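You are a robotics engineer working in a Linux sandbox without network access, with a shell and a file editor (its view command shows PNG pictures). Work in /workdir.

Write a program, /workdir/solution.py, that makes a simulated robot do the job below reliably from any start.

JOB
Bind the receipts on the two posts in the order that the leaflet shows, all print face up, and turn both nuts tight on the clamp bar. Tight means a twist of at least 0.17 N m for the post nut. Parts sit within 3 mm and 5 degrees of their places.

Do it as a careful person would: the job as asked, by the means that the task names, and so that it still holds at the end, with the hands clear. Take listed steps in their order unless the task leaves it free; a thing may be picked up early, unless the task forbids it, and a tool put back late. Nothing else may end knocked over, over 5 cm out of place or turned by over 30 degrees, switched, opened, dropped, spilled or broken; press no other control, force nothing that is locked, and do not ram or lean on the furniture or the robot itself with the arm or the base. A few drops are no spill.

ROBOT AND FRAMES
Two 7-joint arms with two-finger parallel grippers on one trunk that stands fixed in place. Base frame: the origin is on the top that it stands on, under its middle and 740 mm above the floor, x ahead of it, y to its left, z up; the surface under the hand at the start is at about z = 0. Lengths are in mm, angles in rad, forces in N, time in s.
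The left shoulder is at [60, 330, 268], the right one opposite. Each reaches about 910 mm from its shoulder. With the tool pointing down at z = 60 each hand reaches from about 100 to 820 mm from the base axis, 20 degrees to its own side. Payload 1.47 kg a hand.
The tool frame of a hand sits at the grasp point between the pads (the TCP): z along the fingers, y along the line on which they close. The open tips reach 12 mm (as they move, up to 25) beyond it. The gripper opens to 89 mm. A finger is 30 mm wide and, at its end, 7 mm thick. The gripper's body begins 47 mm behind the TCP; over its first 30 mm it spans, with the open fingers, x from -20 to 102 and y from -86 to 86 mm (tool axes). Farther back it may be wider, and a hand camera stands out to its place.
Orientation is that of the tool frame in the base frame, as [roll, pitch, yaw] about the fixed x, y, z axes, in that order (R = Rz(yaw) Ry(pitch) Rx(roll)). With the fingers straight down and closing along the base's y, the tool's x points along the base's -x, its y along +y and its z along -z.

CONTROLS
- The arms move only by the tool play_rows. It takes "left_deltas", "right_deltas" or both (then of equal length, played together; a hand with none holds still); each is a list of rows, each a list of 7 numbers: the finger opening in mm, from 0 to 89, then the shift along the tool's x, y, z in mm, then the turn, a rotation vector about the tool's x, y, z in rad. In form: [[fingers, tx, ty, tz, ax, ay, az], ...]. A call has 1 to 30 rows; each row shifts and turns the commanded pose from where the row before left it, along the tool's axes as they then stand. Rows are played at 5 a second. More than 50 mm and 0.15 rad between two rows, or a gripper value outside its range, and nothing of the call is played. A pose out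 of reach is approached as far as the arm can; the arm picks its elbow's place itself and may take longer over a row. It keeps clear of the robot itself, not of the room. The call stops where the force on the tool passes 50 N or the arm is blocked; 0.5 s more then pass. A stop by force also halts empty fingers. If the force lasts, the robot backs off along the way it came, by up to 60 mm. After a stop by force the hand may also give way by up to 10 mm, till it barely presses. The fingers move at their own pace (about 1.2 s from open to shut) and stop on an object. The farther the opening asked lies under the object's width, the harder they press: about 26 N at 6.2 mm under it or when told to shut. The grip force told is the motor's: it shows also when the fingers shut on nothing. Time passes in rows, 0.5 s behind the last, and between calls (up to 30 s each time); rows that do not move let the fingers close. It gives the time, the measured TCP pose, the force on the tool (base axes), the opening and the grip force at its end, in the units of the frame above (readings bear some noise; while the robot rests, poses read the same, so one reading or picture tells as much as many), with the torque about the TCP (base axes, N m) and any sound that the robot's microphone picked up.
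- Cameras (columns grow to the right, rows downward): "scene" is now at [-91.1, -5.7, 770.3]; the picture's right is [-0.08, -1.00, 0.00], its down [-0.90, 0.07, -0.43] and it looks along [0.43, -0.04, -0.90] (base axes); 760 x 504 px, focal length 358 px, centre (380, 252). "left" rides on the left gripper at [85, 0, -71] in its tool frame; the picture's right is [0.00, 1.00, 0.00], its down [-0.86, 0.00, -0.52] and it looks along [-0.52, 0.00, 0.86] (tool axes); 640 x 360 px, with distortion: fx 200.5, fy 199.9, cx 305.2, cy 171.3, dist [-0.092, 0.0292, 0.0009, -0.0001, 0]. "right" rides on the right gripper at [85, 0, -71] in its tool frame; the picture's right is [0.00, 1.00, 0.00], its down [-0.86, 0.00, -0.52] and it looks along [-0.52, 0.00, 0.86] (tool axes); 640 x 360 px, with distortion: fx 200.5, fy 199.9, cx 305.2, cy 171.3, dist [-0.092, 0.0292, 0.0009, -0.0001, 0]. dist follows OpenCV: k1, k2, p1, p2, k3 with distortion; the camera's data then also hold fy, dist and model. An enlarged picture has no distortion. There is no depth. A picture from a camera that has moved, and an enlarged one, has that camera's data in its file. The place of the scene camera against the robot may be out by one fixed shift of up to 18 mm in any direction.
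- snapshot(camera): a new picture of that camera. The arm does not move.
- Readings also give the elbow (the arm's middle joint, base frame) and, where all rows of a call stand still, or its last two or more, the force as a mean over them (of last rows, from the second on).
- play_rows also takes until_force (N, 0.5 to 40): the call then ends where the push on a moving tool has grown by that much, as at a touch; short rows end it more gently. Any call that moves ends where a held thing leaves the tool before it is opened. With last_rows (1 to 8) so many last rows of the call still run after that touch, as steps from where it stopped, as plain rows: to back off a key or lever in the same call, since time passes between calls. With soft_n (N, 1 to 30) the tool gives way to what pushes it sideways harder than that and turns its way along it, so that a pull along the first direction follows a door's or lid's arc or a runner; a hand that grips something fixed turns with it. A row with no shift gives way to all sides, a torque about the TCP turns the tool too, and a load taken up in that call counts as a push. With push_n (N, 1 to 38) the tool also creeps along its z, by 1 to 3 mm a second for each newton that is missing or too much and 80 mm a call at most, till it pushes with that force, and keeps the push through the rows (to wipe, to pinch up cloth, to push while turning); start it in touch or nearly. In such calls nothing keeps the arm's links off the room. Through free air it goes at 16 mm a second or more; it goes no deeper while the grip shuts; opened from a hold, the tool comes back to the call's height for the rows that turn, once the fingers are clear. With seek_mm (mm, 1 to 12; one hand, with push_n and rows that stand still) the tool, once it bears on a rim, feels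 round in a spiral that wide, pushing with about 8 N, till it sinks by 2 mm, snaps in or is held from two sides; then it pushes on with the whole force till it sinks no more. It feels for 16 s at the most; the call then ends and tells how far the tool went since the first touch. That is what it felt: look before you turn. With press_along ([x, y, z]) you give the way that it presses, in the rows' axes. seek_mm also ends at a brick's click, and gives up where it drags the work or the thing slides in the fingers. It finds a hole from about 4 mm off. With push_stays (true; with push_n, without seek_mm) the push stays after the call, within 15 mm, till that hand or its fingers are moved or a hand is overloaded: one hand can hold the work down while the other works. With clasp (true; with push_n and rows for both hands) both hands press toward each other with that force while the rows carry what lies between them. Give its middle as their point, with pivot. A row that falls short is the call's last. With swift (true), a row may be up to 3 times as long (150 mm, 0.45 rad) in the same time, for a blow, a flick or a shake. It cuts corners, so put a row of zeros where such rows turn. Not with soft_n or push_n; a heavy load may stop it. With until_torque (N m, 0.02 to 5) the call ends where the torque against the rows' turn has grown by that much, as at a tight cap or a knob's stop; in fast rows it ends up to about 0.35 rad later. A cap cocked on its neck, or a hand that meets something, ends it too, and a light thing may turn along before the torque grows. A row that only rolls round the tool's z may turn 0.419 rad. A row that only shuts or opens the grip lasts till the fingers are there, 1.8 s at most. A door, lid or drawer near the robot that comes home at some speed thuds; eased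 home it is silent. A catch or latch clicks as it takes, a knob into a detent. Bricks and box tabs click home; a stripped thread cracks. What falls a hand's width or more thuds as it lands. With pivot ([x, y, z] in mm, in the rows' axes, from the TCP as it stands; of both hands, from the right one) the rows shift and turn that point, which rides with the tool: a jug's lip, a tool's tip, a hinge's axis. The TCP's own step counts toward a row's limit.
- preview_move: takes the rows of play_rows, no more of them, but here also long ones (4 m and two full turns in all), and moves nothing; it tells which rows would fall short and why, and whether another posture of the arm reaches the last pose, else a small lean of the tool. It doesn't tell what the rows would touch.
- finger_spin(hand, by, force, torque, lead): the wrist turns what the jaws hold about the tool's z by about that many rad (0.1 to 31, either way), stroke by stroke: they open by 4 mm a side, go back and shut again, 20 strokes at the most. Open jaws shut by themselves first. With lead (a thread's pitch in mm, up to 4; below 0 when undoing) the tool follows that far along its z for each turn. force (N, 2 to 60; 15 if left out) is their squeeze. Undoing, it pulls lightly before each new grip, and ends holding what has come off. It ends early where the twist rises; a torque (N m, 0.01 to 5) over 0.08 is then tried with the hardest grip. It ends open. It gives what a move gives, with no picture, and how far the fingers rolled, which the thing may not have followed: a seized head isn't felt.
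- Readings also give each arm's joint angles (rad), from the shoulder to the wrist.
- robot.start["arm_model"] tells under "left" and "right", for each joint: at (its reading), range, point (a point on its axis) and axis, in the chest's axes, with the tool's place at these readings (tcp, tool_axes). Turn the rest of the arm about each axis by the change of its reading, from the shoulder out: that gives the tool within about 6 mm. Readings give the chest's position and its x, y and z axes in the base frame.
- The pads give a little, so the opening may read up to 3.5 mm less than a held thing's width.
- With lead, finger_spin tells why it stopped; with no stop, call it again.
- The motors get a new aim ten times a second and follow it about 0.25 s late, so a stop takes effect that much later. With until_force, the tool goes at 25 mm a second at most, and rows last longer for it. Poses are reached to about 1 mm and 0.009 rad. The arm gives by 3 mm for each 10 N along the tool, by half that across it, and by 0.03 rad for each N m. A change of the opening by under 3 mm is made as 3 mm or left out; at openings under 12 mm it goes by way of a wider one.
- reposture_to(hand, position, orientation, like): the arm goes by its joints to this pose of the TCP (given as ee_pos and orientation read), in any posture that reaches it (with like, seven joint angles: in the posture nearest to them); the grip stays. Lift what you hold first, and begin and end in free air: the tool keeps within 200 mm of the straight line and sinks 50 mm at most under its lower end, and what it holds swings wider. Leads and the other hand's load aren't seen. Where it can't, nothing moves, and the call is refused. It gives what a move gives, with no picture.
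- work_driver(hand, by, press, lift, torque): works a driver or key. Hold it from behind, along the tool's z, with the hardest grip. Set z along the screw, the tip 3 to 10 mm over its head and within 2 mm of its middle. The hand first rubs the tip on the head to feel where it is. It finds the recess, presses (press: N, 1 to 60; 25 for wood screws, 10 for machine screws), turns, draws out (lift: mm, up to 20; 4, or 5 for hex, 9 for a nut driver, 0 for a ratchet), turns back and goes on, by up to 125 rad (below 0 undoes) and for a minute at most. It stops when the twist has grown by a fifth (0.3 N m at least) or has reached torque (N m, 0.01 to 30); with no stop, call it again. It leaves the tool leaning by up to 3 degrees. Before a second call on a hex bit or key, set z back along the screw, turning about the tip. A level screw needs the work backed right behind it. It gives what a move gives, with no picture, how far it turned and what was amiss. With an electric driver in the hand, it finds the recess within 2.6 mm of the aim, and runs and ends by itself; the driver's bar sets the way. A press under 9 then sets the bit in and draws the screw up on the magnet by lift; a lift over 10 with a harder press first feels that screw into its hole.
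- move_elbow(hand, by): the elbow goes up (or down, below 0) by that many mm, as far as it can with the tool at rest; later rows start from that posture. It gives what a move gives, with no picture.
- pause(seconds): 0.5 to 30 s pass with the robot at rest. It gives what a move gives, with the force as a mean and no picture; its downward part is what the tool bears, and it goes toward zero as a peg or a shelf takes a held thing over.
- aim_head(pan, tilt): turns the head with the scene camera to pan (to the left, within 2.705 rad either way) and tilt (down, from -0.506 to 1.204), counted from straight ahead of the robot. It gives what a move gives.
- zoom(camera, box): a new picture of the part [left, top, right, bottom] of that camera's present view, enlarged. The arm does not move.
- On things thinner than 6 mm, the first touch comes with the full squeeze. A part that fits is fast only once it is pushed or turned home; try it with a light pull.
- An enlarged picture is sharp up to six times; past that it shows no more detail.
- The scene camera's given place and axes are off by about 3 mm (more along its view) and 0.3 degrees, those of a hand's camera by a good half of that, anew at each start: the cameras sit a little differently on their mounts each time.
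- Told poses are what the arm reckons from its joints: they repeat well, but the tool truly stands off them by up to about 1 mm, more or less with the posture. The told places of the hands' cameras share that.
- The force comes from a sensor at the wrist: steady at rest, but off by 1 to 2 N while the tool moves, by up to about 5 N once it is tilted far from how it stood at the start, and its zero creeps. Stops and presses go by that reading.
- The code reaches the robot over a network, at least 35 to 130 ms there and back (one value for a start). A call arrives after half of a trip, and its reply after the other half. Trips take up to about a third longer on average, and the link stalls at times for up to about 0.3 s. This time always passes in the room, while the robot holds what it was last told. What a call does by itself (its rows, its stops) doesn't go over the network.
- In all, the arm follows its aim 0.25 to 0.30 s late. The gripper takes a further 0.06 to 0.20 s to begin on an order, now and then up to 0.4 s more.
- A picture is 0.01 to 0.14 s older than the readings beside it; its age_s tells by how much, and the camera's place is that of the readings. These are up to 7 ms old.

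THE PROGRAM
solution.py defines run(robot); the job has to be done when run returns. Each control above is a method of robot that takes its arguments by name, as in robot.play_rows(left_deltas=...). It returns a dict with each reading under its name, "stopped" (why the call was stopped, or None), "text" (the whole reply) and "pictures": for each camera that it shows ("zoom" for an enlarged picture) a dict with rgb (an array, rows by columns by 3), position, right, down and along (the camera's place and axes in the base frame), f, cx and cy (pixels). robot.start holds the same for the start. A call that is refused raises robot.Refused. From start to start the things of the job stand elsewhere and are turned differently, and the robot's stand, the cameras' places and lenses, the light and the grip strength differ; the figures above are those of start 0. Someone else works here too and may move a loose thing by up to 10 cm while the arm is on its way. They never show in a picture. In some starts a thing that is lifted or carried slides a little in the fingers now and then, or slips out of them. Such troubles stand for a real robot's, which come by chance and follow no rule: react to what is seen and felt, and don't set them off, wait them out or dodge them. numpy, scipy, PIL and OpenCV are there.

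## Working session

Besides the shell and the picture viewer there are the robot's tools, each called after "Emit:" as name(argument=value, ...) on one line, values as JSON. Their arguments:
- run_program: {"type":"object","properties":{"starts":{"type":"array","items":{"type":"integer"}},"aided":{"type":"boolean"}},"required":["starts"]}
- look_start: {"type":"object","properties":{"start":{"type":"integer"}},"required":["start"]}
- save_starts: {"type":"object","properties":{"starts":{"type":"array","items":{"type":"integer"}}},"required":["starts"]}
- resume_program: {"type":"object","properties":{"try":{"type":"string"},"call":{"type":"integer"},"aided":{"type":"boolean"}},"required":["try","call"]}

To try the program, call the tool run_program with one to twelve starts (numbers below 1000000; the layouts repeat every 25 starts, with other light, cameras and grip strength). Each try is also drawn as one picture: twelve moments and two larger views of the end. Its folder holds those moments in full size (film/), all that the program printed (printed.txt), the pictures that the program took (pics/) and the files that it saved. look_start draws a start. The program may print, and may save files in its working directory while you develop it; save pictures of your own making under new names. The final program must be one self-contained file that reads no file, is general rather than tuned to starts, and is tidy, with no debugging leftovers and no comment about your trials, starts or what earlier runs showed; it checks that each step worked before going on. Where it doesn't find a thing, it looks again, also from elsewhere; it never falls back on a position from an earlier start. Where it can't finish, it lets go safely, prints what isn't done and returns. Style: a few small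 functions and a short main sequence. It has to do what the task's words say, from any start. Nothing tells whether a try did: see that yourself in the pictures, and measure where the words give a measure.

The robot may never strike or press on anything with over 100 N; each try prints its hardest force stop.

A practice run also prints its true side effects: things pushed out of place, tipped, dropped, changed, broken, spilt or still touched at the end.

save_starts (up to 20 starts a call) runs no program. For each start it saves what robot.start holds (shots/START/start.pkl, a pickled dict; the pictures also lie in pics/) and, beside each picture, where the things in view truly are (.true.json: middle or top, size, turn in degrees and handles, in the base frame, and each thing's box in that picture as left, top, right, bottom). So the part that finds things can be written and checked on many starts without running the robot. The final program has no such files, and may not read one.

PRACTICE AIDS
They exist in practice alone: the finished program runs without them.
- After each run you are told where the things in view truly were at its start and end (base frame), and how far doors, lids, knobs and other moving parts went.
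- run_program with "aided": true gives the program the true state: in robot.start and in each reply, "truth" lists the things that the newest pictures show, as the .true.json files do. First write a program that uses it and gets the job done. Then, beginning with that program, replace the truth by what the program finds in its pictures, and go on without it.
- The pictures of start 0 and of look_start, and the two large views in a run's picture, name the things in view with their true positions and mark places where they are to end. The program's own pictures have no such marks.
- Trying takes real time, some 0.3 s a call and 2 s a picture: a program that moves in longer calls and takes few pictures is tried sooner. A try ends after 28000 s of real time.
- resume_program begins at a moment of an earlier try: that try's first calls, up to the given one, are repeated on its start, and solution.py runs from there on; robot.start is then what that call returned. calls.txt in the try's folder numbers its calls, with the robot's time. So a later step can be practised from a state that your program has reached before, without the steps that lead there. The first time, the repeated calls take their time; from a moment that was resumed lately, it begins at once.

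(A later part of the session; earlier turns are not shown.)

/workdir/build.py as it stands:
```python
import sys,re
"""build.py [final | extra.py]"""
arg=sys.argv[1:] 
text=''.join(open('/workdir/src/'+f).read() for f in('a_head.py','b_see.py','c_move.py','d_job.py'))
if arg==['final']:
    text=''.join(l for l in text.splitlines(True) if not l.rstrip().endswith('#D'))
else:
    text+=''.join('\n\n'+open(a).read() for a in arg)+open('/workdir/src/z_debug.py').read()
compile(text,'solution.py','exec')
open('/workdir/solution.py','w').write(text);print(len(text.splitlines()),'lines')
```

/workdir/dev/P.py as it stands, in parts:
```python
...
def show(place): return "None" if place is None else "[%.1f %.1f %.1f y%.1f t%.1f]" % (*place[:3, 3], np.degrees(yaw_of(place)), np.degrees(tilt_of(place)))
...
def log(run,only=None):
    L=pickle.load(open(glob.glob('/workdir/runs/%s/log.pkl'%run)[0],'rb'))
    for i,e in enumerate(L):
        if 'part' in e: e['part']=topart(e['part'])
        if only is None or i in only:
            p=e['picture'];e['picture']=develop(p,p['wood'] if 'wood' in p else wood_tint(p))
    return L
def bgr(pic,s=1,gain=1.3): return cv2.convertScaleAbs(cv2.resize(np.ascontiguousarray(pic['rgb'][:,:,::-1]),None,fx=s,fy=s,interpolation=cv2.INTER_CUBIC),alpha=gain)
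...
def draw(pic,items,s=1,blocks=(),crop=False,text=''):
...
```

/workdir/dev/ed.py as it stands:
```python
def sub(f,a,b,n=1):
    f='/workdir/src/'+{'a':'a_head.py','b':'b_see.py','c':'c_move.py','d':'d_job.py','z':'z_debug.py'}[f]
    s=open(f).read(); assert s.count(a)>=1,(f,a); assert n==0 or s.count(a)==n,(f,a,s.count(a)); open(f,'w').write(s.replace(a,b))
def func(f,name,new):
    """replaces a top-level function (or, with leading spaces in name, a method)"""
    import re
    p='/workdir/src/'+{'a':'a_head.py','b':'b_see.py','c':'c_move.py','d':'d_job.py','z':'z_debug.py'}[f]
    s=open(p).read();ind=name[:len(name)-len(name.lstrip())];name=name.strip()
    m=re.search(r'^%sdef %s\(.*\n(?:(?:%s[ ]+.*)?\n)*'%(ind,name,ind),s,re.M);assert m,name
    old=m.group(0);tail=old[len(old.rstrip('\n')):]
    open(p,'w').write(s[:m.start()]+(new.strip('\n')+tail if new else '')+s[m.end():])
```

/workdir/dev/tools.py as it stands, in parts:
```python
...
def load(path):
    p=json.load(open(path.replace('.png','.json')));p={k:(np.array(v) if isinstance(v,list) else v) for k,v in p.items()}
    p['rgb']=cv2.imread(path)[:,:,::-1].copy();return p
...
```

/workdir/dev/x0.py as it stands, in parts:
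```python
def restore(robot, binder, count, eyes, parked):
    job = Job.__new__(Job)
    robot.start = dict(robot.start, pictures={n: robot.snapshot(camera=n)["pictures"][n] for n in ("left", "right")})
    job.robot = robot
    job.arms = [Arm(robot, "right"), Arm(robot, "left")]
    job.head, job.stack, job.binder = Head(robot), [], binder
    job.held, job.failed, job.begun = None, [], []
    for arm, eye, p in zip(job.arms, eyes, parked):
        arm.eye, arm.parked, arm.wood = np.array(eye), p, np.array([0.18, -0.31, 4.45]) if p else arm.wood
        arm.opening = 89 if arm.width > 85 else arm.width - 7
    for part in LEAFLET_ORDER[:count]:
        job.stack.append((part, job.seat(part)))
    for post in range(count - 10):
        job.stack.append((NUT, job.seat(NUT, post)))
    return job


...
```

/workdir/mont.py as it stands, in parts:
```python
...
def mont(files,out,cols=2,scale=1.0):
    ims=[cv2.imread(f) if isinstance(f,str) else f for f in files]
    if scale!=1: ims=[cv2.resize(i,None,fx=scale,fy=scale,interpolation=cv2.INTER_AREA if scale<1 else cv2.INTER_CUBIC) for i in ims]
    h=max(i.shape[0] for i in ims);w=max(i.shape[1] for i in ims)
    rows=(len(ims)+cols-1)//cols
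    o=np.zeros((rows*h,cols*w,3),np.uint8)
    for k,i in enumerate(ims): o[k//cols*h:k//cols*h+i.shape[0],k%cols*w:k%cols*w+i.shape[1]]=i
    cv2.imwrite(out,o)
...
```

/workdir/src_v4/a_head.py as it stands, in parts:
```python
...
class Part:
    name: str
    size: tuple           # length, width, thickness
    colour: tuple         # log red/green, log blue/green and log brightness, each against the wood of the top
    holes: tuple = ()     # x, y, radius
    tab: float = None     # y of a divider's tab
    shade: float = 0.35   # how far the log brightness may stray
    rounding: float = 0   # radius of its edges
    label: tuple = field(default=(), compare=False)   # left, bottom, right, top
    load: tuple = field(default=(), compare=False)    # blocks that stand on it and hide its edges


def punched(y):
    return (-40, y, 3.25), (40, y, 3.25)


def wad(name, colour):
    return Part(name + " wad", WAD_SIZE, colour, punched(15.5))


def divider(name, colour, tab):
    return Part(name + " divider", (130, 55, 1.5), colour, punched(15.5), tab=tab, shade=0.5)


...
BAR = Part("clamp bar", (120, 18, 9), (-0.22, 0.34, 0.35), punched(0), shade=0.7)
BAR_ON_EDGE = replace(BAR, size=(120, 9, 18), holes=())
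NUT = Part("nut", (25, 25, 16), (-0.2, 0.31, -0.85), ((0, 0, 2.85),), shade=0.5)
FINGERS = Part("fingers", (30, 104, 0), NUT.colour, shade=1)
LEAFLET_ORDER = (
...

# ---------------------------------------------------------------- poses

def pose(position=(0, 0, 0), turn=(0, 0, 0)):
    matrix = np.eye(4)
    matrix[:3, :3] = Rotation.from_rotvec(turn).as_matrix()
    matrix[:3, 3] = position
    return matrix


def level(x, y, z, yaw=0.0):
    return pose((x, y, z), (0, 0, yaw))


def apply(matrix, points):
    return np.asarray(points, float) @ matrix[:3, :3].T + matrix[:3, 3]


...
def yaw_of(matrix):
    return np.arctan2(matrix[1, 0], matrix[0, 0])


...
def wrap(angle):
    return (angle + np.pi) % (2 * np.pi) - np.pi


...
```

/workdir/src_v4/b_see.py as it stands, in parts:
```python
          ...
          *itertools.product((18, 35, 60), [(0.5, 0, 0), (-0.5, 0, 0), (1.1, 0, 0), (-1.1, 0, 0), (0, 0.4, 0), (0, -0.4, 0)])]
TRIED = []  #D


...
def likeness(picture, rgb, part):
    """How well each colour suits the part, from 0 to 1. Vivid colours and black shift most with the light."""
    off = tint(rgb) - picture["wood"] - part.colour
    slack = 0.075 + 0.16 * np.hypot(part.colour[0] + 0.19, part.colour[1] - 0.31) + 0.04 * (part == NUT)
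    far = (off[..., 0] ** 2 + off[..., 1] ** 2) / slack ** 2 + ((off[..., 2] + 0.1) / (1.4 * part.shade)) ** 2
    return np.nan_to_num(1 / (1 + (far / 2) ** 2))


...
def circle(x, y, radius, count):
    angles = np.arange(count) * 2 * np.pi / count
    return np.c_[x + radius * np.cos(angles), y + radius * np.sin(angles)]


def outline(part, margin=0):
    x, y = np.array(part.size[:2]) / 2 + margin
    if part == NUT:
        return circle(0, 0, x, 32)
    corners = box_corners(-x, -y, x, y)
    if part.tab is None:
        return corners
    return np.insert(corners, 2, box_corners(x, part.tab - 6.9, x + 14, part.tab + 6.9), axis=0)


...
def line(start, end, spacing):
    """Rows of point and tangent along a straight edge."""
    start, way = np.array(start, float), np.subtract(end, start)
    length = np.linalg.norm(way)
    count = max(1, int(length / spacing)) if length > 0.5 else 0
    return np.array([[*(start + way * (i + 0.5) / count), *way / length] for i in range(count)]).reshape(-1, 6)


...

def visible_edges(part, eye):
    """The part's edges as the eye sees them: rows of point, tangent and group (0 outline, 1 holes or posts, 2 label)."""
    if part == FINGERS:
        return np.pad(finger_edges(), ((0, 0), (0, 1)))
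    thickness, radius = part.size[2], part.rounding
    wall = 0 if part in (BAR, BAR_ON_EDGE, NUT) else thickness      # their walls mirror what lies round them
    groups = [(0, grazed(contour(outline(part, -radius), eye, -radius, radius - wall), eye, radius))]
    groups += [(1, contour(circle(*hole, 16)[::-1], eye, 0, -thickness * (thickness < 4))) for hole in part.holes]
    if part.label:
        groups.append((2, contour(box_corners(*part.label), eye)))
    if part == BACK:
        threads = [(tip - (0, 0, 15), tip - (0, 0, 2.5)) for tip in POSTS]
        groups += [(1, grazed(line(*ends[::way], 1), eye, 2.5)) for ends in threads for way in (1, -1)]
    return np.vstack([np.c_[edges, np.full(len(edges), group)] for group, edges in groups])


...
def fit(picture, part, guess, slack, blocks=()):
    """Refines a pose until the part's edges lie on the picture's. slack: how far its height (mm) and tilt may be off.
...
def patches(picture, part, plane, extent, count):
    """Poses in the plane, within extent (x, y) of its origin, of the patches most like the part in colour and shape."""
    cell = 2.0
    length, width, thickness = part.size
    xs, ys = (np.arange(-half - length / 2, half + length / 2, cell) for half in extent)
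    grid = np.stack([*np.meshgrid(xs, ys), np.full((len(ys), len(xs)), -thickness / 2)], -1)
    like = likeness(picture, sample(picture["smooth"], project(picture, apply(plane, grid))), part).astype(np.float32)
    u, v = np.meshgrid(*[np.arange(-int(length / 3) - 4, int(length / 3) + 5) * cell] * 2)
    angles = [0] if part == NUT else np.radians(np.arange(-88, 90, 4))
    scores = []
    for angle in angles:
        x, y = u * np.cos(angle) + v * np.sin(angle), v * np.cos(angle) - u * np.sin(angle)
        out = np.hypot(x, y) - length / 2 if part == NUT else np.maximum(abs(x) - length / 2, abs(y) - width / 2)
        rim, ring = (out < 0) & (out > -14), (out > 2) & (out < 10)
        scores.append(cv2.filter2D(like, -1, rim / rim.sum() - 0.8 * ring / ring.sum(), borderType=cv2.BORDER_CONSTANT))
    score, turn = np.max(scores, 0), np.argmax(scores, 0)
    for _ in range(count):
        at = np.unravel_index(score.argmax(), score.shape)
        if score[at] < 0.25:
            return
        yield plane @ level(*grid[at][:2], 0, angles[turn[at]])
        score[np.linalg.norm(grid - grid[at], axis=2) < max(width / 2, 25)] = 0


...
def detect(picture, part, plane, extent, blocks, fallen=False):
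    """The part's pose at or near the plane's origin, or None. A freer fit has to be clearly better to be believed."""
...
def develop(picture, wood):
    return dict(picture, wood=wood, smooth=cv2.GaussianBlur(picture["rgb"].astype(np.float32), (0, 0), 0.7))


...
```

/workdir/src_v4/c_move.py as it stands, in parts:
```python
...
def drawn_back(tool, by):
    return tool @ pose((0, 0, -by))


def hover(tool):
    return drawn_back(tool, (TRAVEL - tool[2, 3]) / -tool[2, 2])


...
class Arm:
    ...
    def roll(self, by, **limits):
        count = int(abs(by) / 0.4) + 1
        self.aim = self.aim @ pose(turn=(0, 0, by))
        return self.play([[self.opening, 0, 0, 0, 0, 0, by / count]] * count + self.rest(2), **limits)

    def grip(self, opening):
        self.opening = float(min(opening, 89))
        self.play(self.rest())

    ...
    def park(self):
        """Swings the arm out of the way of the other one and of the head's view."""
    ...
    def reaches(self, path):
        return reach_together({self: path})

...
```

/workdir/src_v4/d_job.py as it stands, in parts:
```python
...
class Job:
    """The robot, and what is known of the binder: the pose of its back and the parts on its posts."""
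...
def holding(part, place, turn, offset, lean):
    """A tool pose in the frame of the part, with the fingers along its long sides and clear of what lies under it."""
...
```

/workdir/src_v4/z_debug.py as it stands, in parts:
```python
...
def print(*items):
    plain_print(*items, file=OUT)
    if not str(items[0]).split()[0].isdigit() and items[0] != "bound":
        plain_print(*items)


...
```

View /workdir/view/a.png

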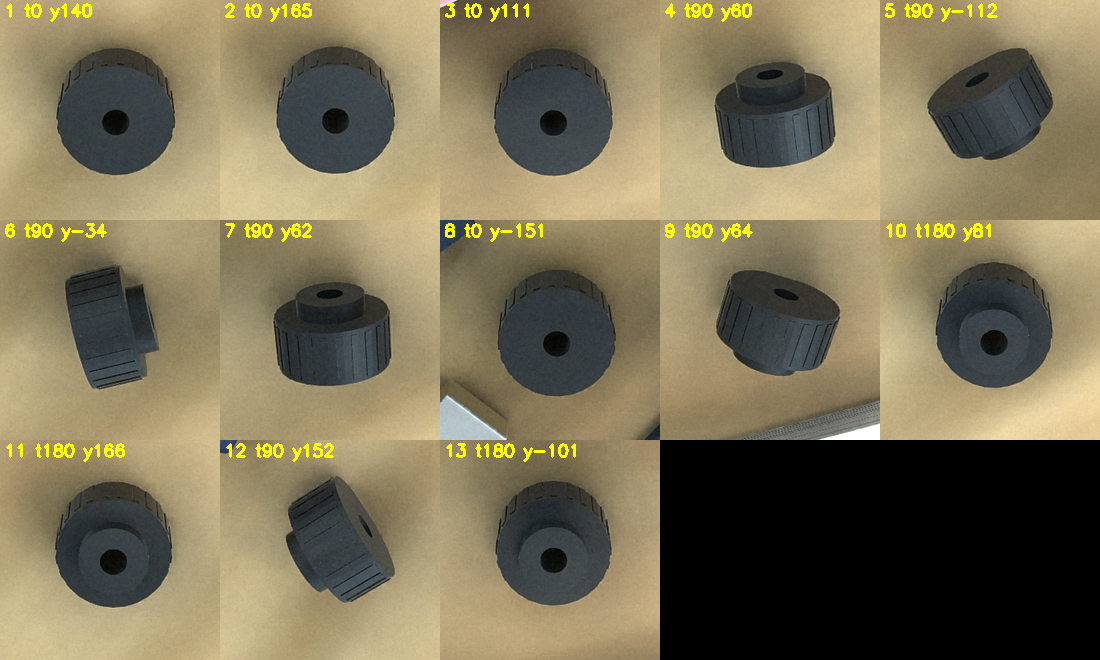

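```bash
cd /workdir; python - <<'E'
import json,glob
for s in range(25):
    T={}
    for f in glob.glob('shots/%d/pics/*.true.json'%s)+glob.glob('shots/%d/pics/*.true.json'%(s+25)):
        for t in json.load(open(f))['things']:
            if 'nut' in t['name'] or 'screw' in t['name']: T[(t['name'][:7],)+tuple(int(round(v,-1)) for v in t['centre'][:2])]=t['size']
    print(s,[k for k in sorted(T)], {tuple(v) for k,v in T.items() if k[0]!='post nu'})
E
grep -h "examine nut" runs/037_start10[03]/notes.txt | cut -c1-130 | head -12
```

```text
0 [('post nu', 40, -220), ('post nu', 310, 120)] set()
1 [('post nu', 200, 70), ('post nu', 260, -120)] set()
2 [('post nu', 170, 20), ('post nu', 210, -110), ('thumb n', 230, 240)] {(23.0, 23.0, 15.0)}
3 [('post nu', 220, -130), ('post nu', 260, -40)] set()
4 [('post nu', 210, -100), ('post nu', 400, -80)] set()
5 [('post nu', 220, -160), ('post nu', 250, -30)] set()
6 [('post nu', 80, 120), ('post nu', 90, 120), ('post nu', 260, 260)] set()
7 [('post nu', -20, -100), ('post nu', 420, -150)] set()
8 [('post nu', 20, -130), ('post nu', 120, -20)] set()
9 [('post nu', 160, -130), ('post nu', 280, 70)] set()
10 [('post nu', 100, -220), ('post nu', 110, -40)] set()
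11 [('post nu', 220, -360), ('post nu', 400, -10)] set()
12 [('post nu', 160, -330), ('post nu', 220, -310), ('thumb n', 230, 40)] {(23.0, 23.0, 15.0)}
13 [('post nu', 100, 0), ('post nu', 220, 60)] set()
14 [('post nu', 260, -200), ('post nu', 350, -320), ('thumb n', 230, 140)] {(23.0, 23.0, 15.0)}
15 [('post nu', 120, -140), ('post nu', 160, -40)] set()
16 [('post nu', 90, -190), ('post nu', 110, 10)] set()
17 [('post nu', 20, 110), ('post nu', 200, -300)] set()
18 [('post nu', 200, 50), ('post nu', 490, -140)] set()
19 [('post nu', 150, -230), ('post nu', 160, -60)] set()
20 [('post nu', 40, -180), ('post nu', 380, 40)] set()
21 [('post nu', 250, -160), ('post nu', 380, -380)] set()
22 [('post nu', 80, -70), ('post nu', 260, 160)] set()
23 [('post nu', 140, 80), ('post nu', 150, -220)] set()
24 [('post nu', 320, -160), ('post nu', 380, -150)] set()
 793 #581 examine nut ['0.96 [307.9 118.5 20.6 y-0.3 t0.0]', '0.96 [307.9 118.5 20.5 y-0.3 t0.0]'] print 0.022 137
 793 #582 examine nut ['0.68 [38.6 -217.7 20.8 y-0.3 t0.0]', '0.68 [38.6 -217.7 20.8 y-0.3 t0.0]'] print 0.008 138
 793 #583 examine nut ['0.26 [436.7 449.0 15.5 y-0.0 t0.0]', '0.25 [436.4 448.7 16.0 y-0.0 t0.0]'] False 139
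 793 #584 examine nut ['0.02 [346.5 -681.1 16.4 y-0.0 t0.0]', '0.00 [346.6 -682.3 16.0 y0.0 t0.0]'] False 140
 793 #610 examine nut ['0.96 [310.3 119.2 16.0 y-0.9 t0.0]', '0.96 [310.3 119.2 16.0 y-0.9 t0.0]'] print 0.022 143
 793 #611 examine nut ['0.66 [38.6 -217.7 20.9 y-0.3 t0.0]', '0.66 [38.6 -217.7 20.9 y-0.3 t0.0]'] print 0.008 144
 793 #612 examine nut ['0.25 [437.2 449.4 14.9 y0.0 t0.0]', '0.25 [436.4 448.7 16.0 y0.0 t0.0]'] False 145
 793 #613 examine nut ['0.03 [346.7 -682.2 16.0 y0.0 t0.0]', '0.03 [346.6 -682.0 16.2 y0.0 t0.0]'] False 146
 815 #666 examine nut ['0.90 [39.9 -222.4 19.4 y-0.5 t0.0]', '0.90 [39.9 -222.4 19.4 y-0.5 t0.0]'] print 0.005 147
 847 #725 examine nut ['1.00 [40.0 -222.9 20.9 y-0.5 t0.0]', '1.00 [40.0 -222.9 20.7 y-0.5 t0.0]'] print 0.004 148
 878 #747 examine nut ['0.96 [310.3 119.2 16.0 y-1.0 t0.0]', '0.96 [310.3 119.2 16.0 y-1.0 t0.0]'] print 0.022 150
 878 #748 examine nut ['0.93 [188.9 24.9 21.6 y-0.3 t0.0]', '0.93 [188.9 24.9 21.6 y-0.3 t0.0]'] print 0.034 151
```

```bash
cd /workdir; python - <<'E'
import sys;sys.path.insert(0,'/workdir/dev')
from P import *
L=log('037_start103');I=[i for i,e in enumerate(L) if e['tag']=='survey' and e['part']==NUT]
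ims=[bgr(L[I[0]]['picture'],1.5,1.4)]+[bgr(L[i]['picture'],.5,1.4) for i in range(I[0]+1,I[0]+5)]
h=ims[0].shape[0];side=np.vstack([cv2.resize(i,(300,h//4)) for i in ims[1:]])
cv2.imwrite('view/a.png',np.hstack([ims[0][:side.shape[0]],side]))
E
```

```text
(no output)
```

View /workdir/view/a.png

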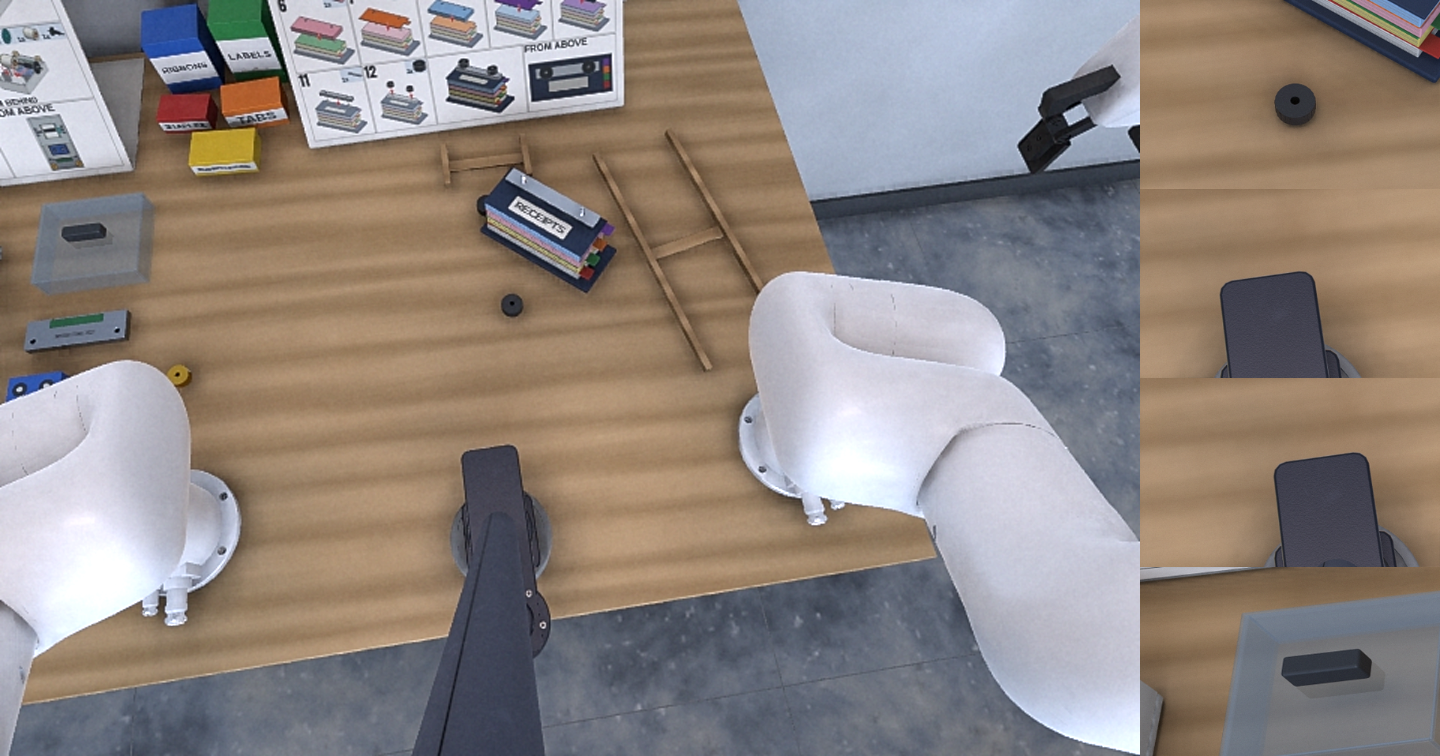

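```bash
cd /workdir; f(){ awk -v a=$2 -v b=$3 '{c=substr($2,2)+0; if(c>=a&&c<=b)print}' runs/037_start$1/notes.txt | cut -c1-${4:-200}; }; f 112 700 992 330 | grep -v "examine nut.*False\|  run " | tail -12;  f 100 612 670 330 | tail -5; grep -h -A3 "choose.*0.7 *\]" runs/036_start12/printed.txt runs/036_start12/notes.txt 2>/dev/null | cut -c1-200 | head; cat dev/kin.py | head -40
```

```text
 918 #731 survey nut 189
 918 #736 survey nut 194
 924 #742 survey nut 199
 924 #743 examine nut ['0.97 [155.0 -329.3 18.8 y-0.1 t0.0]', '0.97 [155.0 -329.3 18.9 y-0.1 t0.0]'] print 0.041 200
 928 #852 choose right [2.88 8.   0.85] 7.74
 946 #854 examine nut ['0.97 [154.6 -330.0 16.0 y-1.5 t0.0]', '0.97 [154.6 -330.0 16.0 y-1.5 t0.0]'] print 0.058 204
 951 #856   ! right [175.1 -336.1 42.5 y163.5 t48.8] w 35.20 F [1.3, 0.7, -0.2]  ["right hand out of reach, approached as far as the arm can: row 2 (row 2: the arm would meet the robot's body; short by 16.0 mm and 0.0 rad)"]
 951 #856 take nut [165.1 -333.1 32.9 y163.5 t48.7] short 14.94 [  0.32  -0.03 -14.14] width 35.20
 960 #986 choose left [3.4  8.   0.85] 9.67
 981 #988 examine nut ['0.94 [154.9 -329.6 16.1 y-2.4 t0.0]', '0.94 [155.7 -329.4 17.4 y-1.6 t0.0]'] print 0.038 205
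 986 #990   ! left [175.1 -325.2 42.2 y-167.5 t48.6] w 34.80 F [-0.3, 1.3, 0.4]  ["left hand out of reach, approached as far as the arm can: row 2 (row 2: the arm would meet the robot's body; short by 15.0 mm and 0.0 rad)"]
 986 #990 take nut [165.6 -327.2 33.0 y-167.3 t48.7] short 14.17 [  0.55  -0.16 -13.37] width 34.80
 793 #613 examine nut ['0.03 [346.7 -682.2 16.0 y0.0 t0.0]', '0.03 [346.6 -682.0 16.2 y0.0 t0.0]'] False 146
 793 #663 choose right [4.19 8.   0.5 ] 4.92
 815 #666 examine nut ['0.90 [39.9 -222.4 19.4 y-0.5 t0.0]', '0.90 [39.9 -222.4 19.4 y-0.5 t0.0]'] print 0.005 147
 820 #668   ! right [43.8 -216.1 46.5 y-120.4 t28.9] w 35.30 F [0.1, -1.2, 0.0]  ["right hand out of reach, approached as far as the arm can: row 2 (row 2: the arm would meet the robot's body; short by 12.0 mm and 0.0 rad)"]
 820 #668 take nut [42.0 -218.9 37.7 y-120.5 t28.6] short 10.10 [ 1.25 -0.14 -9.3 ] width 35.30
  66 #167 choose right [2.88 0.   0.7 ] 6.24
  81 #169 examine nut ['1.00 [155.0 -329.8 17.1 y-1.1 t0.0]', '1.00 [155.0 -329.8 17.1 y-1.1 t0.0]'] print 0.054 35
  90 #173 take nut [170.2 -334.3 34.0 y163.2 t40.1] short -0.86 [ 0.11  0.27 -0.21] width 23.20
 102 #188 choose right [0.26 0.   0.  ] 1.31
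import numpy as np,pickle
from scipy.spatial.transform import Rotation as Rot
from scipy.optimize import least_squares
M=pickle.load(open('/workdir/shots/0/start.pkl','rb'))['arm_model']
def fk(h,q):
    m=M[h];R=np.eye(3);t=np.array([0,0,268.]);pts=[]
    for i in range(7):
        p=np.array(m['point'][i]);pts.append(R@p+t)
        r=Rot.from_rotvec(np.array(m['axis'][i])/np.linalg.norm(m['axis'][i])*(q[i]-m['at'][i])).as_matrix()
        t=t+R@(p-r@p);R=R@r
    T=np.eye(4);T[:3,3]=R@m['tcp']+t;T[:3,:3]=R@np.array(m['tool_axes']).T
    return T,np.array(pts)
def ik(h,T,q0,w=1e-1):
    lo,hi=np.array(M[h]['range']).T
    def f(q):
        A,_=fk(h,q)
        return np.r_[A[:3,3]-T[:3,3],300*Rot.from_matrix(A[:3,:3].T@T[:3,:3]).as_rotvec(),w*(q-q0)]
    s=least_squares(f,np.clip(q0,lo+.01,hi-.01),bounds=(lo,hi))
    return s.x,np.abs(s.fun[:6]).max()
```

```bash
cd /workdir; sed -i 's/job.held, job.failed, job.begun = None, \[\], \[\]/job.held, job.tried, job.again, job.chance = None, [], False, np.random.default_rng(0)/' dev/x0.py; cat > dev/x13.py <<'E'
def run(robot):
    job = Job(robot)
    job.park()
    nut = level(155, -330, 16)
    for arm in job.arms:
        for lean in (0.5, 0.7, 0.85, 1.0):
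            for offset in (0, 4, 8):
                row = []
                for opening, extra in ((89, 0), (35, 0), (35, 3)):
                    arm.opening = opening
                    good = ""
                    for turn in np.arange(8, 17) * np.pi / 12:
                        tool = nut @ holding(NUT, nut, turn, offset, lean)
                        good += "+" if arm.reaches([hover(tool), drawn_back(tool, -extra)]) else "."
                    row.append(good)
                print("RES", arm.name, lean, offset, *row)
E
python build.py dev/x13.py
```

```text
1310 lines
```

Emit:
run_program(starts=[12])

```text
start 12: the program ran to its end; ended at 49 s after 654 calls; force stops 0; side effects: none; picture: runs/042_start12/film.png
truly, at the start (base frame, mm): binder back middle [317.0, -342.0, 44.0], turned -85.0 degrees; receipt wad middle [390.0, -122.0, 6.0], turned -92.0 degrees; tab divider middle [169.0, -552.0, 13.0], turned -111.0 degrees; receipt wad middle [111.0, -149.0, 6.0], turned 86.0 degrees; tab divider middle [328.0, -613.0, 13.0], turned -111.0 degrees; receipt wad middle [473.0, -134.0, 6.0], turned 88.0 degrees; tab divider middle [90.0, -521.0, 13.0], turned -111.0 degrees; receipt wad middle [231.0, -105.0, 6.0], turned -61.0 degrees; tab divider middle [248.0, -582.0, 13.0], turned -111.0 degrees; binder cover middle [161.0, -476.0, 15.0], turned -26.0 degrees; clamp bar middle [401.0, -309.0, 5.0], turned -88.0 degrees; post nut middle [155.0, -330.0, 8.0], turned 178.0 degrees; post nut middle [225.0, -309.0, 8.0], turned 95.0 degrees; divider rest middle [212.0, -561.0, 6.0], turned -111.0 degrees; rubber band carton middle [532.0, -10.0, 13.0], turned -93.0 degrees; thumb nut middle [230.0, 35.0, 8.0],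 turned -90.0 degrees
truly, at the end (base frame, mm): binder back middle [317.0, -342.0, 44.0], turned -85.0 degrees; receipt wad middle [390.0, -122.0, 6.0], turned -92.0 degrees; tab divider middle [169.0, -552.0, 13.0], turned -111.0 degrees; receipt wad middle [111.0, -149.0, 6.0], turned 86.0 degrees; tab divider middle [328.0, -613.0, 13.0], turned -111.0 degrees; receipt wad middle [473.0, -134.0, 6.0], turned 88.0 degrees; tab divider middle [90.0, -521.0, 13.0], turned -111.0 degrees; receipt wad middle [231.0, -105.0, 6.0], turned -61.0 degrees; tab divider middle [248.0, -582.0, 13.0], turned -111.0 degrees; binder cover middle [161.0, -476.0, 15.0], turned -26.0 degrees; clamp bar middle [401.0, -309.0, 5.0], turned -88.0 degrees; post nut middle [155.0, -330.0, 8.0], turned 178.0 degrees; post nut middle [225.0, -309.0, 8.0], turned 95.0 degrees; platen roller middle [239.0, 490.0, 19.0], turned -90.0 degrees; divider rest middle [212.0, -561.0, 6.0], turned -111.0 degrees; roller rest middle [240.0, 490.0, 11.0], turned -90.0 degrees
RES right 0.5 0 ......... ......... .........
RES right 0.5 4 ......... ......... .........
RES right 0.5 8 ......... ......... .........
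RES right 0.7 0 ...+++... ...+++... ...+++...
RES right 0.7 4 ...+++... ...+++... ...++....
RES right 0.7 8 ......... ......... .........
RES right 0.85 0 ..+++++.. ..+++++.. ...++++..
RES right 0.85 4 ...+++... ...+++... ...+++...
RES right 0.85 8 ...+++... ...+++... ...+++...
RES right 1.0 0 ..+++++.. ..+++++.. ..+++++..
RES right 1.0 4 ..+++++.. ..+++++.. ...+++...
RES right 1.0 8 ...+++... ...+++... ...+++...
RES left 0.5 0 ......... ......... .........
RES left 0.5 4 ......... ......... .........
RES left 0.5 8 ......... ......... .........
RES left 0.7 0 .....+... .....+... .....+...
RES left 0.7 4 .....+... .....+... .....+...
RES left 0.7 8 ......... ......... .........
RES left 0.85 0 .....++.. .....++.. .....++..
RES left 0.85 4 .....+... .....+... .....+...
RES left 0.85 8 .....+... .....+... .....+...
RES left 1.0 0 ......+.. ......+.. ......+..
RES left 1.0 4 ......+.. ......+.. .........
RES left 1.0 8 ......... ......... .........
end: robot time 15, calls 654, cpu 2
```

```bash
cd /workdir; cat > dev/x13.py <<'E'
def run(robot):
    job = Job(robot)
    job.park()
    for nut, turns in ((level(155, -330, 16), np.arange(8, 17)), (level(40, -223, 16), np.arange(12, 24))):
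      for arm in job.arms[:1]:
        for opening, extra in ((35, 1), (89, 14)):
            arm.grip(opening)
            for lean in (0.5, 0.7, 0.85, 1.0):
                row = []
                for offset in (0, 4, 8):
                    good = ""
                    for turn in turns * np.pi / 12:
                        tool = nut @ holding(NUT, nut, turn, offset, lean)
                        good += "+" if arm.reaches([hover(tool), drawn_back(tool, -extra)]) else "."
                    row.append(good)
                print("RES", opening, lean, *row)
E
python build.py dev/x13.py
```

```text
1310 lines
```

Emit:
run_program(starts=[12])

```text
start 12: the program ran to its end; ended at 48 s after 514 calls; force stops 0; side effects: none; picture: runs/043_start12/film.png
truly, at the start (base frame, mm): binder back middle [317.0, -342.0, 44.0], turned -85.0 degrees; receipt wad middle [390.0, -122.0, 6.0], turned -92.0 degrees; tab divider middle [169.0, -552.0, 13.0], turned -111.0 degrees; receipt wad middle [111.0, -149.0, 6.0], turned 86.0 degrees; tab divider middle [328.0, -613.0, 13.0], turned -111.0 degrees; receipt wad middle [473.0, -134.0, 6.0], turned 88.0 degrees; tab divider middle [90.0, -521.0, 13.0], turned -111.0 degrees; receipt wad middle [231.0, -105.0, 6.0], turned -61.0 degrees; tab divider middle [248.0, -582.0, 13.0], turned -111.0 degrees; binder cover middle [161.0, -476.0, 15.0], turned -26.0 degrees; clamp bar middle [401.0, -309.0, 5.0], turned -88.0 degrees; post nut middle [155.0, -330.0, 8.0], turned 178.0 degrees; post nut middle [225.0, -309.0, 8.0], turned 95.0 degrees; divider rest middle [212.0, -561.0, 6.0], turned -111.0 degrees; rubber band carton middle [532.0, -10.0, 13.0], turned -93.0 degrees; thumb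 nut middle [230.0, 35.0, 8.0], turned -90.0 degrees
truly, at the end (base frame, mm): binder back middle [317.0, -342.0, 44.0], turned -85.0 degrees; receipt wad middle [390.0, -122.0, 6.0], turned -92.0 degrees; tab divider middle [169.0, -552.0, 13.0], turned -111.0 degrees; receipt wad middle [111.0, -149.0, 6.0], turned 86.0 degrees; tab divider middle [328.0, -613.0, 13.0], turned -111.0 degrees; receipt wad middle [473.0, -134.0, 6.0], turned 88.0 degrees; tab divider middle [90.0, -521.0, 13.0], turned -111.0 degrees; receipt wad middle [231.0, -105.0, 6.0], turned -61.0 degrees; tab divider middle [248.0, -582.0, 13.0], turned -111.0 degrees; binder cover middle [161.0, -476.0, 15.0], turned -26.0 degrees; clamp bar middle [401.0, -309.0, 5.0], turned -88.0 degrees; post nut middle [155.0, -330.0, 8.0], turned 178.0 degrees; post nut middle [225.0, -309.0, 8.0], turned 95.0 degrees; platen roller middle [239.0, 490.0, 19.0], turned -90.0 degrees; divider rest middle [212.0, -561.0, 6.0], turned -111.0 degrees; roller rest middle [240.0, 490.0, 11.0], turned -90.0 degrees
RES 35 0.5 ......... ......... .........
RES 35 0.7 ...+++... ....++... .........
RES 35 0.85 ...+++... ...+++... ....+....
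RES 35 1.0 ...+++... ....+.... ....+....
RES 89 0.5 ......... ......... .........
RES 89 0.7 ......... ......... .........
RES 89 0.85 ...+++... ...+++... ...+++...
RES 89 1.0 ...+++... ...+++... ...+++...
RES 35 0.5 ...++.+..... ...+........ ...+........
RES 35 0.7 ..+++++..... ..+++++..... ..+++++.....
RES 35 0.85 ..++++....++ ..+++++...++ ..+++++...++
RES 35 1.0 ..++++...... ..++++...... ..++++......
RES 89 0.5 ............ ............ ............
RES 89 0.7 ...++++..... ....+++..... ....+++.....
RES 89 0.85 ...+++...... ....++...... ....++......
RES 89 1.0 ...+++...... ....++...... ....++......
end: robot time 40, calls 514, cpu 1
```

```bash
cd /workdir/dev; cat > /tmp/e.py <<'E'
from ed import *
sub('a','''    rounding: float = 0   # radius of its edges
''','''    rounding: float = 0   # radius of its edges
    lie: str = "flat"     # or "face down" or "on edge"; the frame is then that of the side which is on top
''')
sub('a','''    load: tuple = field(default=(), compare=False)    # blocks that stand on it and hide its edges
''','''    load: tuple = field(default=(), compare=False)    # blocks that stand on it and hide its edges

    @property
    def nut(self):
        return self.name == "nut"

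    @property
    def sheet(self):
        return self.size[1] in (55, 57)

    @property
    def thin(self):
        return self.size[2] < 4
''')
sub('a','''BAR_ON_EDGE = replace(BAR, size=(120, 9, 18), holes=())
''','''BAR_ON_EDGE = replace(BAR, lie="on edge", size=(120, 9, 18), holes=())
''')
sub('a','''FINGERS = Part(''','''NUT_ON_EDGE = replace(NUT, lie="on edge", size=(25, 25, 25))
NUT_FACE_DOWN = replace(NUT, lie="face down")
NUT_RINGS = (12.5, 0), (12.5, -11), (7, -16)      # radius and height of the knurled disc's rims and of the boss's
FINGERS = Part(''')
sub('a','''

# ---------------------------------------------------------------- poses
''','''

def lies(part):
    """The ways in which the part may come to lie, first as it should."""
    if part.sheet:
        return part, replace(part, lie="face down", tab=None, label=())
    return {NUT: (NUT, NUT_ON_EDGE, NUT_FACE_DOWN), BAR: (BAR, BAR_ON_EDGE)}.get(part, (part,))


# ---------------------------------------------------------------- poses
''')
sub('b','0.04 * (part == NUT)','0.04 * part.nut')
sub('b','''    if part == NUT:
        return circle''','''    if part.nut:
        return circle''')
sub('b','''def visible_edges(part, eye):''','''def nut_edges(part, eye):
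    """The outline of a nut, and the rim of its hole as far as the eye sees one: pairs of group and edges."""
    lie = {NUT_ON_EDGE: pose((5.5, 0, -12.5), (0, np.pi / 2, 0)),
           NUT_FACE_DOWN: pose((0, 0, -16), (np.pi, 0, 0))}.get(part, np.eye(4))
    *rings, top, bottom = (apply(lie, np.c_[circle(0, 0, radius, 32), np.full(32, z)])
                           for radius, z in (*NUT_RINGS, (2.85, 0), (2.85, -16)))
    points, sight = np.vstack(rings), eye / np.linalg.norm(eye)
    across = np.cross((0, 1, 0.01), sight)
    flat = (points - eye) @ np.c_[across, np.cross(sight, across)] / ((eye - points) @ sight)[:, None]
    hull = cv2.convexHull(1000 * flat.astype(np.float32), returnPoints=False)[:, 0]
    groups = [(0, line(points[a], points[b], 2)) for a, b in zip(hull, np.roll(hull, -1)) if (a < 64) == (b < 64)]
    for hole, facing in ((top, lie[:3, 2]), (bottom, -lie[:3, 2])):
        if facing @ sight > 0.25:
            groups += [(1, line(start, end, 1)) for start, end in zip(hole[::2], np.roll(hole[::2], 1, 0))]
    return groups


def visible_edges(part, eye):''')
sub('b','''    thickness, radius = part.size[2], part.rounding
''','''    if part.nut and (part != NUT or GENERIC[0]):
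        return np.vstack([np.c_[edges, np.full(len(edges), group)] for group, edges in nut_edges(part, eye)])
    thickness, radius = part.size[2], part.rounding
''')
sub('b','TRIED = []  #D','TRIED = []  #D\nGENERIC = [False]')
sub('b','angles = [0] if part == NUT','angles = [0] if part.nut')
sub('b','length / 2 if part == NUT else','length / 2 if part.nut else')
E
python /tmp/e.py 2>&1 || (cp /tmp/e.py e.py; python e.py); cat > /tmp/a.py <<'E'
import sys;sys.path.insert(0,'/workdir/dev')
from P import *
L=log('041_start0');ims=[]
for i,e in enumerate(L):
    if e['tag']=='state':
        pic=e['picture'];t=e['truth'];out=[];best=None
        c=np.array(t['centre'])+(3,-3,0)
        for g,part,turns in((0,NUT,1),(1,NUT,1),(1,NUT_FACE_DOWN,1),(1,NUT_ON_EDGE,12)):
            GENERIC[0]=g
            R=[fit(pic,part,level(*c[:2],part.size[2],k*2*np.pi/turns),(.3,.003)) for k in range(turns)]
            R.sort(key=lambda r:-min(r[1]));pl,sh=R[0];out.append('%s'%np.array(sh))
            if turns>1: out.append('opp %.2f'%max([min(s) for p,s in R if abs(wrap(yaw_of(p)-yaw_of(pl)))>1]+[0]))
            if g and(best is None or min(sh)>best[0]): best=(min(sh),part,pl)
        print(i,t['tilt'],*out,best[1].lie,show(best[2]),t['centre'])
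        im=draw(pic,[(best[1],best[2],1)],1.5,crop=True);ims.append(cv2.resize(im,(240,240)))
mont(ims,'/workdir/view/a.png',5)
E
python /tmp/a.py
```

```text
Traceback (most recent call last):
  File "/tmp/e.py", line 1, in <module>
    from ed import *
ModuleNotFoundError: No module named 'ed'
1 0 [0.84 1.  ] [0.9 1. ] [0.47 0.25] [0.52] opp 0.44 flat [236.7 109.9 16.0 y-3.2 t0.0] [237.0, 111.0, 8.0]
2 0 [0.83 1.  ] [0.86 1.  ] [0.45 0.25] [0.56] opp 0.50 flat [264.7 74.8 16.1 y-9.6 t0.0] [265.0, 76.0, 8.0]
3 0 [0.82 1.  ] [0.87 1.  ] [0.44 0.31] [0.48] opp 0.48 flat [383.1 219.4 16.0 y-2.6 t0.0] [383.0, 220.0, 8.0]
4 90 [0.59 0.15] [0.37 0.24] [0.43 0.02] [0.98 1.  ] opp 0.51 on edge [275.9 164.2 25.1 y149.5 t0.0] [278.0, 164.0, 12.0]
5 90 [0.5  0.21] [0.51 0.21] [0.58 0.04] [1. 1.] opp 0.53 on edge [209.9 156.4 25.0 y-22.0 t0.0] [208.0, 158.0, 12.0]
6 90 [0.31 0.  ] [0.36 0.1 ] [0.42 0.26] [0.9] opp 0.70 on edge [308.4 46.4 25.0 y55.8 t0.0] [307.0, 46.0, 12.0]
7 90 [0.58 0.06] [0.36 0.2 ] [0.43 0.03] [0.98 1.  ] opp 0.51 on edge [262.3 202.4 25.0 y151.6 t0.0] [264.0, 202.0, 12.0]
8 0 [0.77 1.  ] [0.85 1.  ] [0.52 0.32] [0.55] opp 0.52 flat [374.2 -65.0 16.0 y8.7 t0.0] [375.0, -64.0, 8.0]
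9 90 [0.44 0.06] [0.5  0.07] [0.38 0.09] [0.98 1.  ] opp 0.57 on edge [368.1 279.8 25.1 y-25.6 t0.0] [365.0, 282.0, 12.0]
10 180 [0.8  0.19] [0.98 0.19] [0.9 1. ] [0.59] opp 0.54 face down [343.1 106.1 16.0 y-8.3 t0.0] [343.0, 107.0, 8.0]
11 180 [0.86 0.19] [1.   0.12] [0.93 1.  ] [0.6 0.6] opp 0.54 face down [263.9 68.0 16.0 y-9.7 t0.0] [264.0, 69.0, 8.0]
12 90 [0.35 0.09] [0.36 0.07] [0.46 0.18] [1.] opp 0.69 on edge [238.0 11.0 25.0 y-117.2 t0.0] [239.0, 15.0, 12.0]
13 180 [0.82 0.19] [0.98 0.19] [0.9 1. ] [0.54] opp 0.48 face down [380.0 268.3 16.0 y11.0 t0.0] [379.0, 269.0, 8.0]
```

View /workdir/view/a.png

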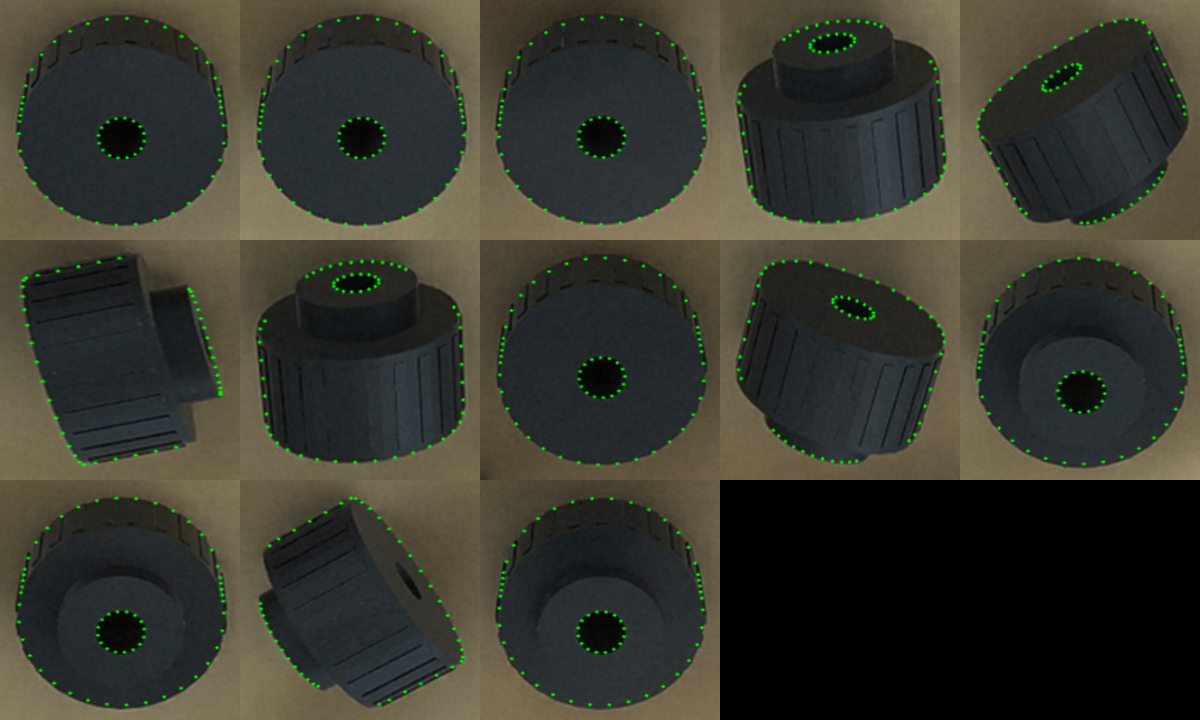

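```bash
cd /workdir; cat > /tmp/a.py <<'E'
import sys;sys.path.insert(0,'/workdir/dev')
from P import *
import collections
R=collections.defaultdict(list)
for r in('037_start100','037_start103','037_start114','037_start118','037_start112'):
    L=log(r,[]);n=collections.Counter()
    for i,e in enumerate(L):
        if e.get('part')!=NUT or e['tag'] not in('examine','held'): continue
        head=e['picture']['position'][2]>600
        k=e['tag'] if e['tag']=='held' else ('head ' if head else 'hand ')+('none' if e['found'] is None else 'post' if e['found'][2,3]>60 else 'table')
        n[k]+=1
        if n[k]>6: continue
        p=develop(e['picture'],e['picture']['wood']);o=[]
        for g in(0,1):
            GENERIC[0]=g;del TRIED[:]
            if k=='held': pl,sh=fit(p,NUT,e['guess'],(3,.03),e['blocks']);o.append((min(sh),pl))
            else:
                pl=detect(p,NUT,e['place'],(e['extent'],)*2,e['blocks']);o.append(max(TRIED,key=lambda t:t[0]) if pl is None else [t for t in TRIED if t[1] is pl][0])
        R[k].append('%.2f/%.2f'%(o[0][0],o[1][0])+('' if 'none' in k else '(%.1f z%.0f/%.0f)'%(np.linalg.norm((o[0][1]-o[1][1])[:2,3]),o[0][1][2,3],o[1][1][2,3])))
for k in sorted(R): print(k,*R[k])
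E
python /tmp/a.py
```

```text
hand none 0.00/0.00 0.00/0.00 0.00/0.00 0.00/0.00 0.00/0.00 0.00/0.00 0.00/0.00 0.00/0.00 0.00/0.00 0.00/0.00 0.00/0.00 0.00/0.00
hand post 0.68/0.85(3.3 z91/94) 0.92/0.82(0.6 z92/91) 0.61/0.86(3.6 z91/94) 0.81/0.84(0.0 z91/91) 0.87/0.85(1.7 z91/93) 0.81/0.93(1.4 z91/93) 0.74/0.73(0.1 z91/91) 0.94/0.94(2.3 z91/93) 0.65/0.78(1.4 z93/91) 0.82/0.98(0.1 z91/91) 0.56/0.79(0.2 z91/91) 0.91/0.91(2.2 z94/95) 0.90/0.93(2.2 z95/97) 0.80/0.81(1.1 z94/96) 0.82/0.92(0.1 z94/94) 0.77/0.74(0.0 z91/91) 0.77/0.78(0.0 z91/91) 0.77/0.87(0.8 z91/92) 0.81/0.92(0.7 z91/92) 0.80/0.82(3.3 z91/94) 0.79/0.91(2.5 z91/94) 0.77/0.91(1.9 z91/94) 0.77/0.89(2.0 z91/94) 0.79/0.89(1.9 z91/94) 0.78/0.85(0.1 z91/91)
hand table 0.90/0.98(0.5 z19/16) 0.94/1.00(0.1 z19/19) 0.68/1.00(0.0 z16/16) 0.71/1.00(0.0 z16/16) 0.86/1.00(0.0 z16/16) 0.63/0.61(0.0 z16/16) 0.70/0.94(1.2 z19/16) 0.84/0.95(0.3 z20/20) 0.84/0.94(1.5 z16/20) 0.74/0.98(0.1 z16/16) 0.79/1.00(0.6 z19/20) 0.69/0.98(1.9 z16/20) 0.78/0.95(0.0 z16/16) 0.89/0.98(1.7 z16/20) 0.94/0.29(6.7 z16/19) 0.94/0.28(4.7 z16/21) 0.97/0.97(2.3 z16/20) 0.94/0.85(2.4 z16/20) 0.94/0.23(10.6 z16/16)
head none 0.26/0.00 0.02/0.00 0.25/0.00 0.03/0.00 0.25/0.00 0.03/0.00 0.13/0.12 0.16/0.11 0.25/0.00 0.34/0.31 0.14/0.13 0.25/0.00 0.09/0.22 0.12/0.17 0.33/0.36 0.15/0.16 0.07/0.15 0.29/0.36 0.31/0.25 0.23/0.25 0.31/0.34 0.30/0.26 0.21/0.32 0.09/0.17 0.09/0.19 0.19/0.15 0.08/0.19 0.31/0.36 0.06/0.20
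head post 0.18/0.28(23.6 z16/19) 0.27/0.25(2.7 z16/16) 0.33/0.38(26.2 z16/16) 0.26/0.34(1.0 z16/16) 0.26/0.32(1.0 z16/16) 0.29/0.32(1.3 z16/18) 0.26/0.35(1.8 z15/17) 0.26/0.31(1.4 z16/17)
head table 0.96/0.94(5.2 z16/25) 0.65/0.93(3.6 z16/26) 0.96/0.93(4.9 z16/25) 0.66/0.93(3.9 z16/27) 0.96/0.93(5.5 z16/26) 0.88/0.97(4.5 z16/27) 0.84/0.99(0.0 z16/16) 0.95/0.98(0.1 z16/16) 0.97/0.93(0.2 z16/16) 0.96/0.98(0.1 z16/16) 0.92/0.91(0.1 z16/16) 0.92/0.97(0.1 z16/16) 0.88/0.97(0.1 z16/16) 0.92/0.97(0.1 z16/16) 0.92/1.00(0.1 z16/16) 0.94/0.98(0.1 z16/16) 0.97/0.93(4.8 z16/24)
held 0.71/0.77(0.9 z136/137) 0.66/0.86(1.0 z119/120) 0.77/0.86(1.2 z136/138) 0.72/0.85(1.3 z118/119) 0.82/0.73(1.7 z136/138) 0.83/0.83(1.8 z117/119) 0.61/0.75(1.2 z133/134) 0.66/0.81(1.4 z116/118) 0.76/0.88(0.9 z134/135) 0.85/0.90(1.4 z117/118) 0.77/0.97(1.4 z137/138) 0.84/0.95(1.4 z117/118) 0.74/0.89(1.5 z136/137) 0.73/0.94(1.3 z117/118) 0.09/0.04(2.2 z136/136) 0.70/0.90(1.4 z134/135) 0.75/0.75(0.9 z118/119) 0.78/0.91(1.5 z132/133) 0.90/0.92(1.2 z136/137) 0.73/0.77(1.7 z117/119)
```

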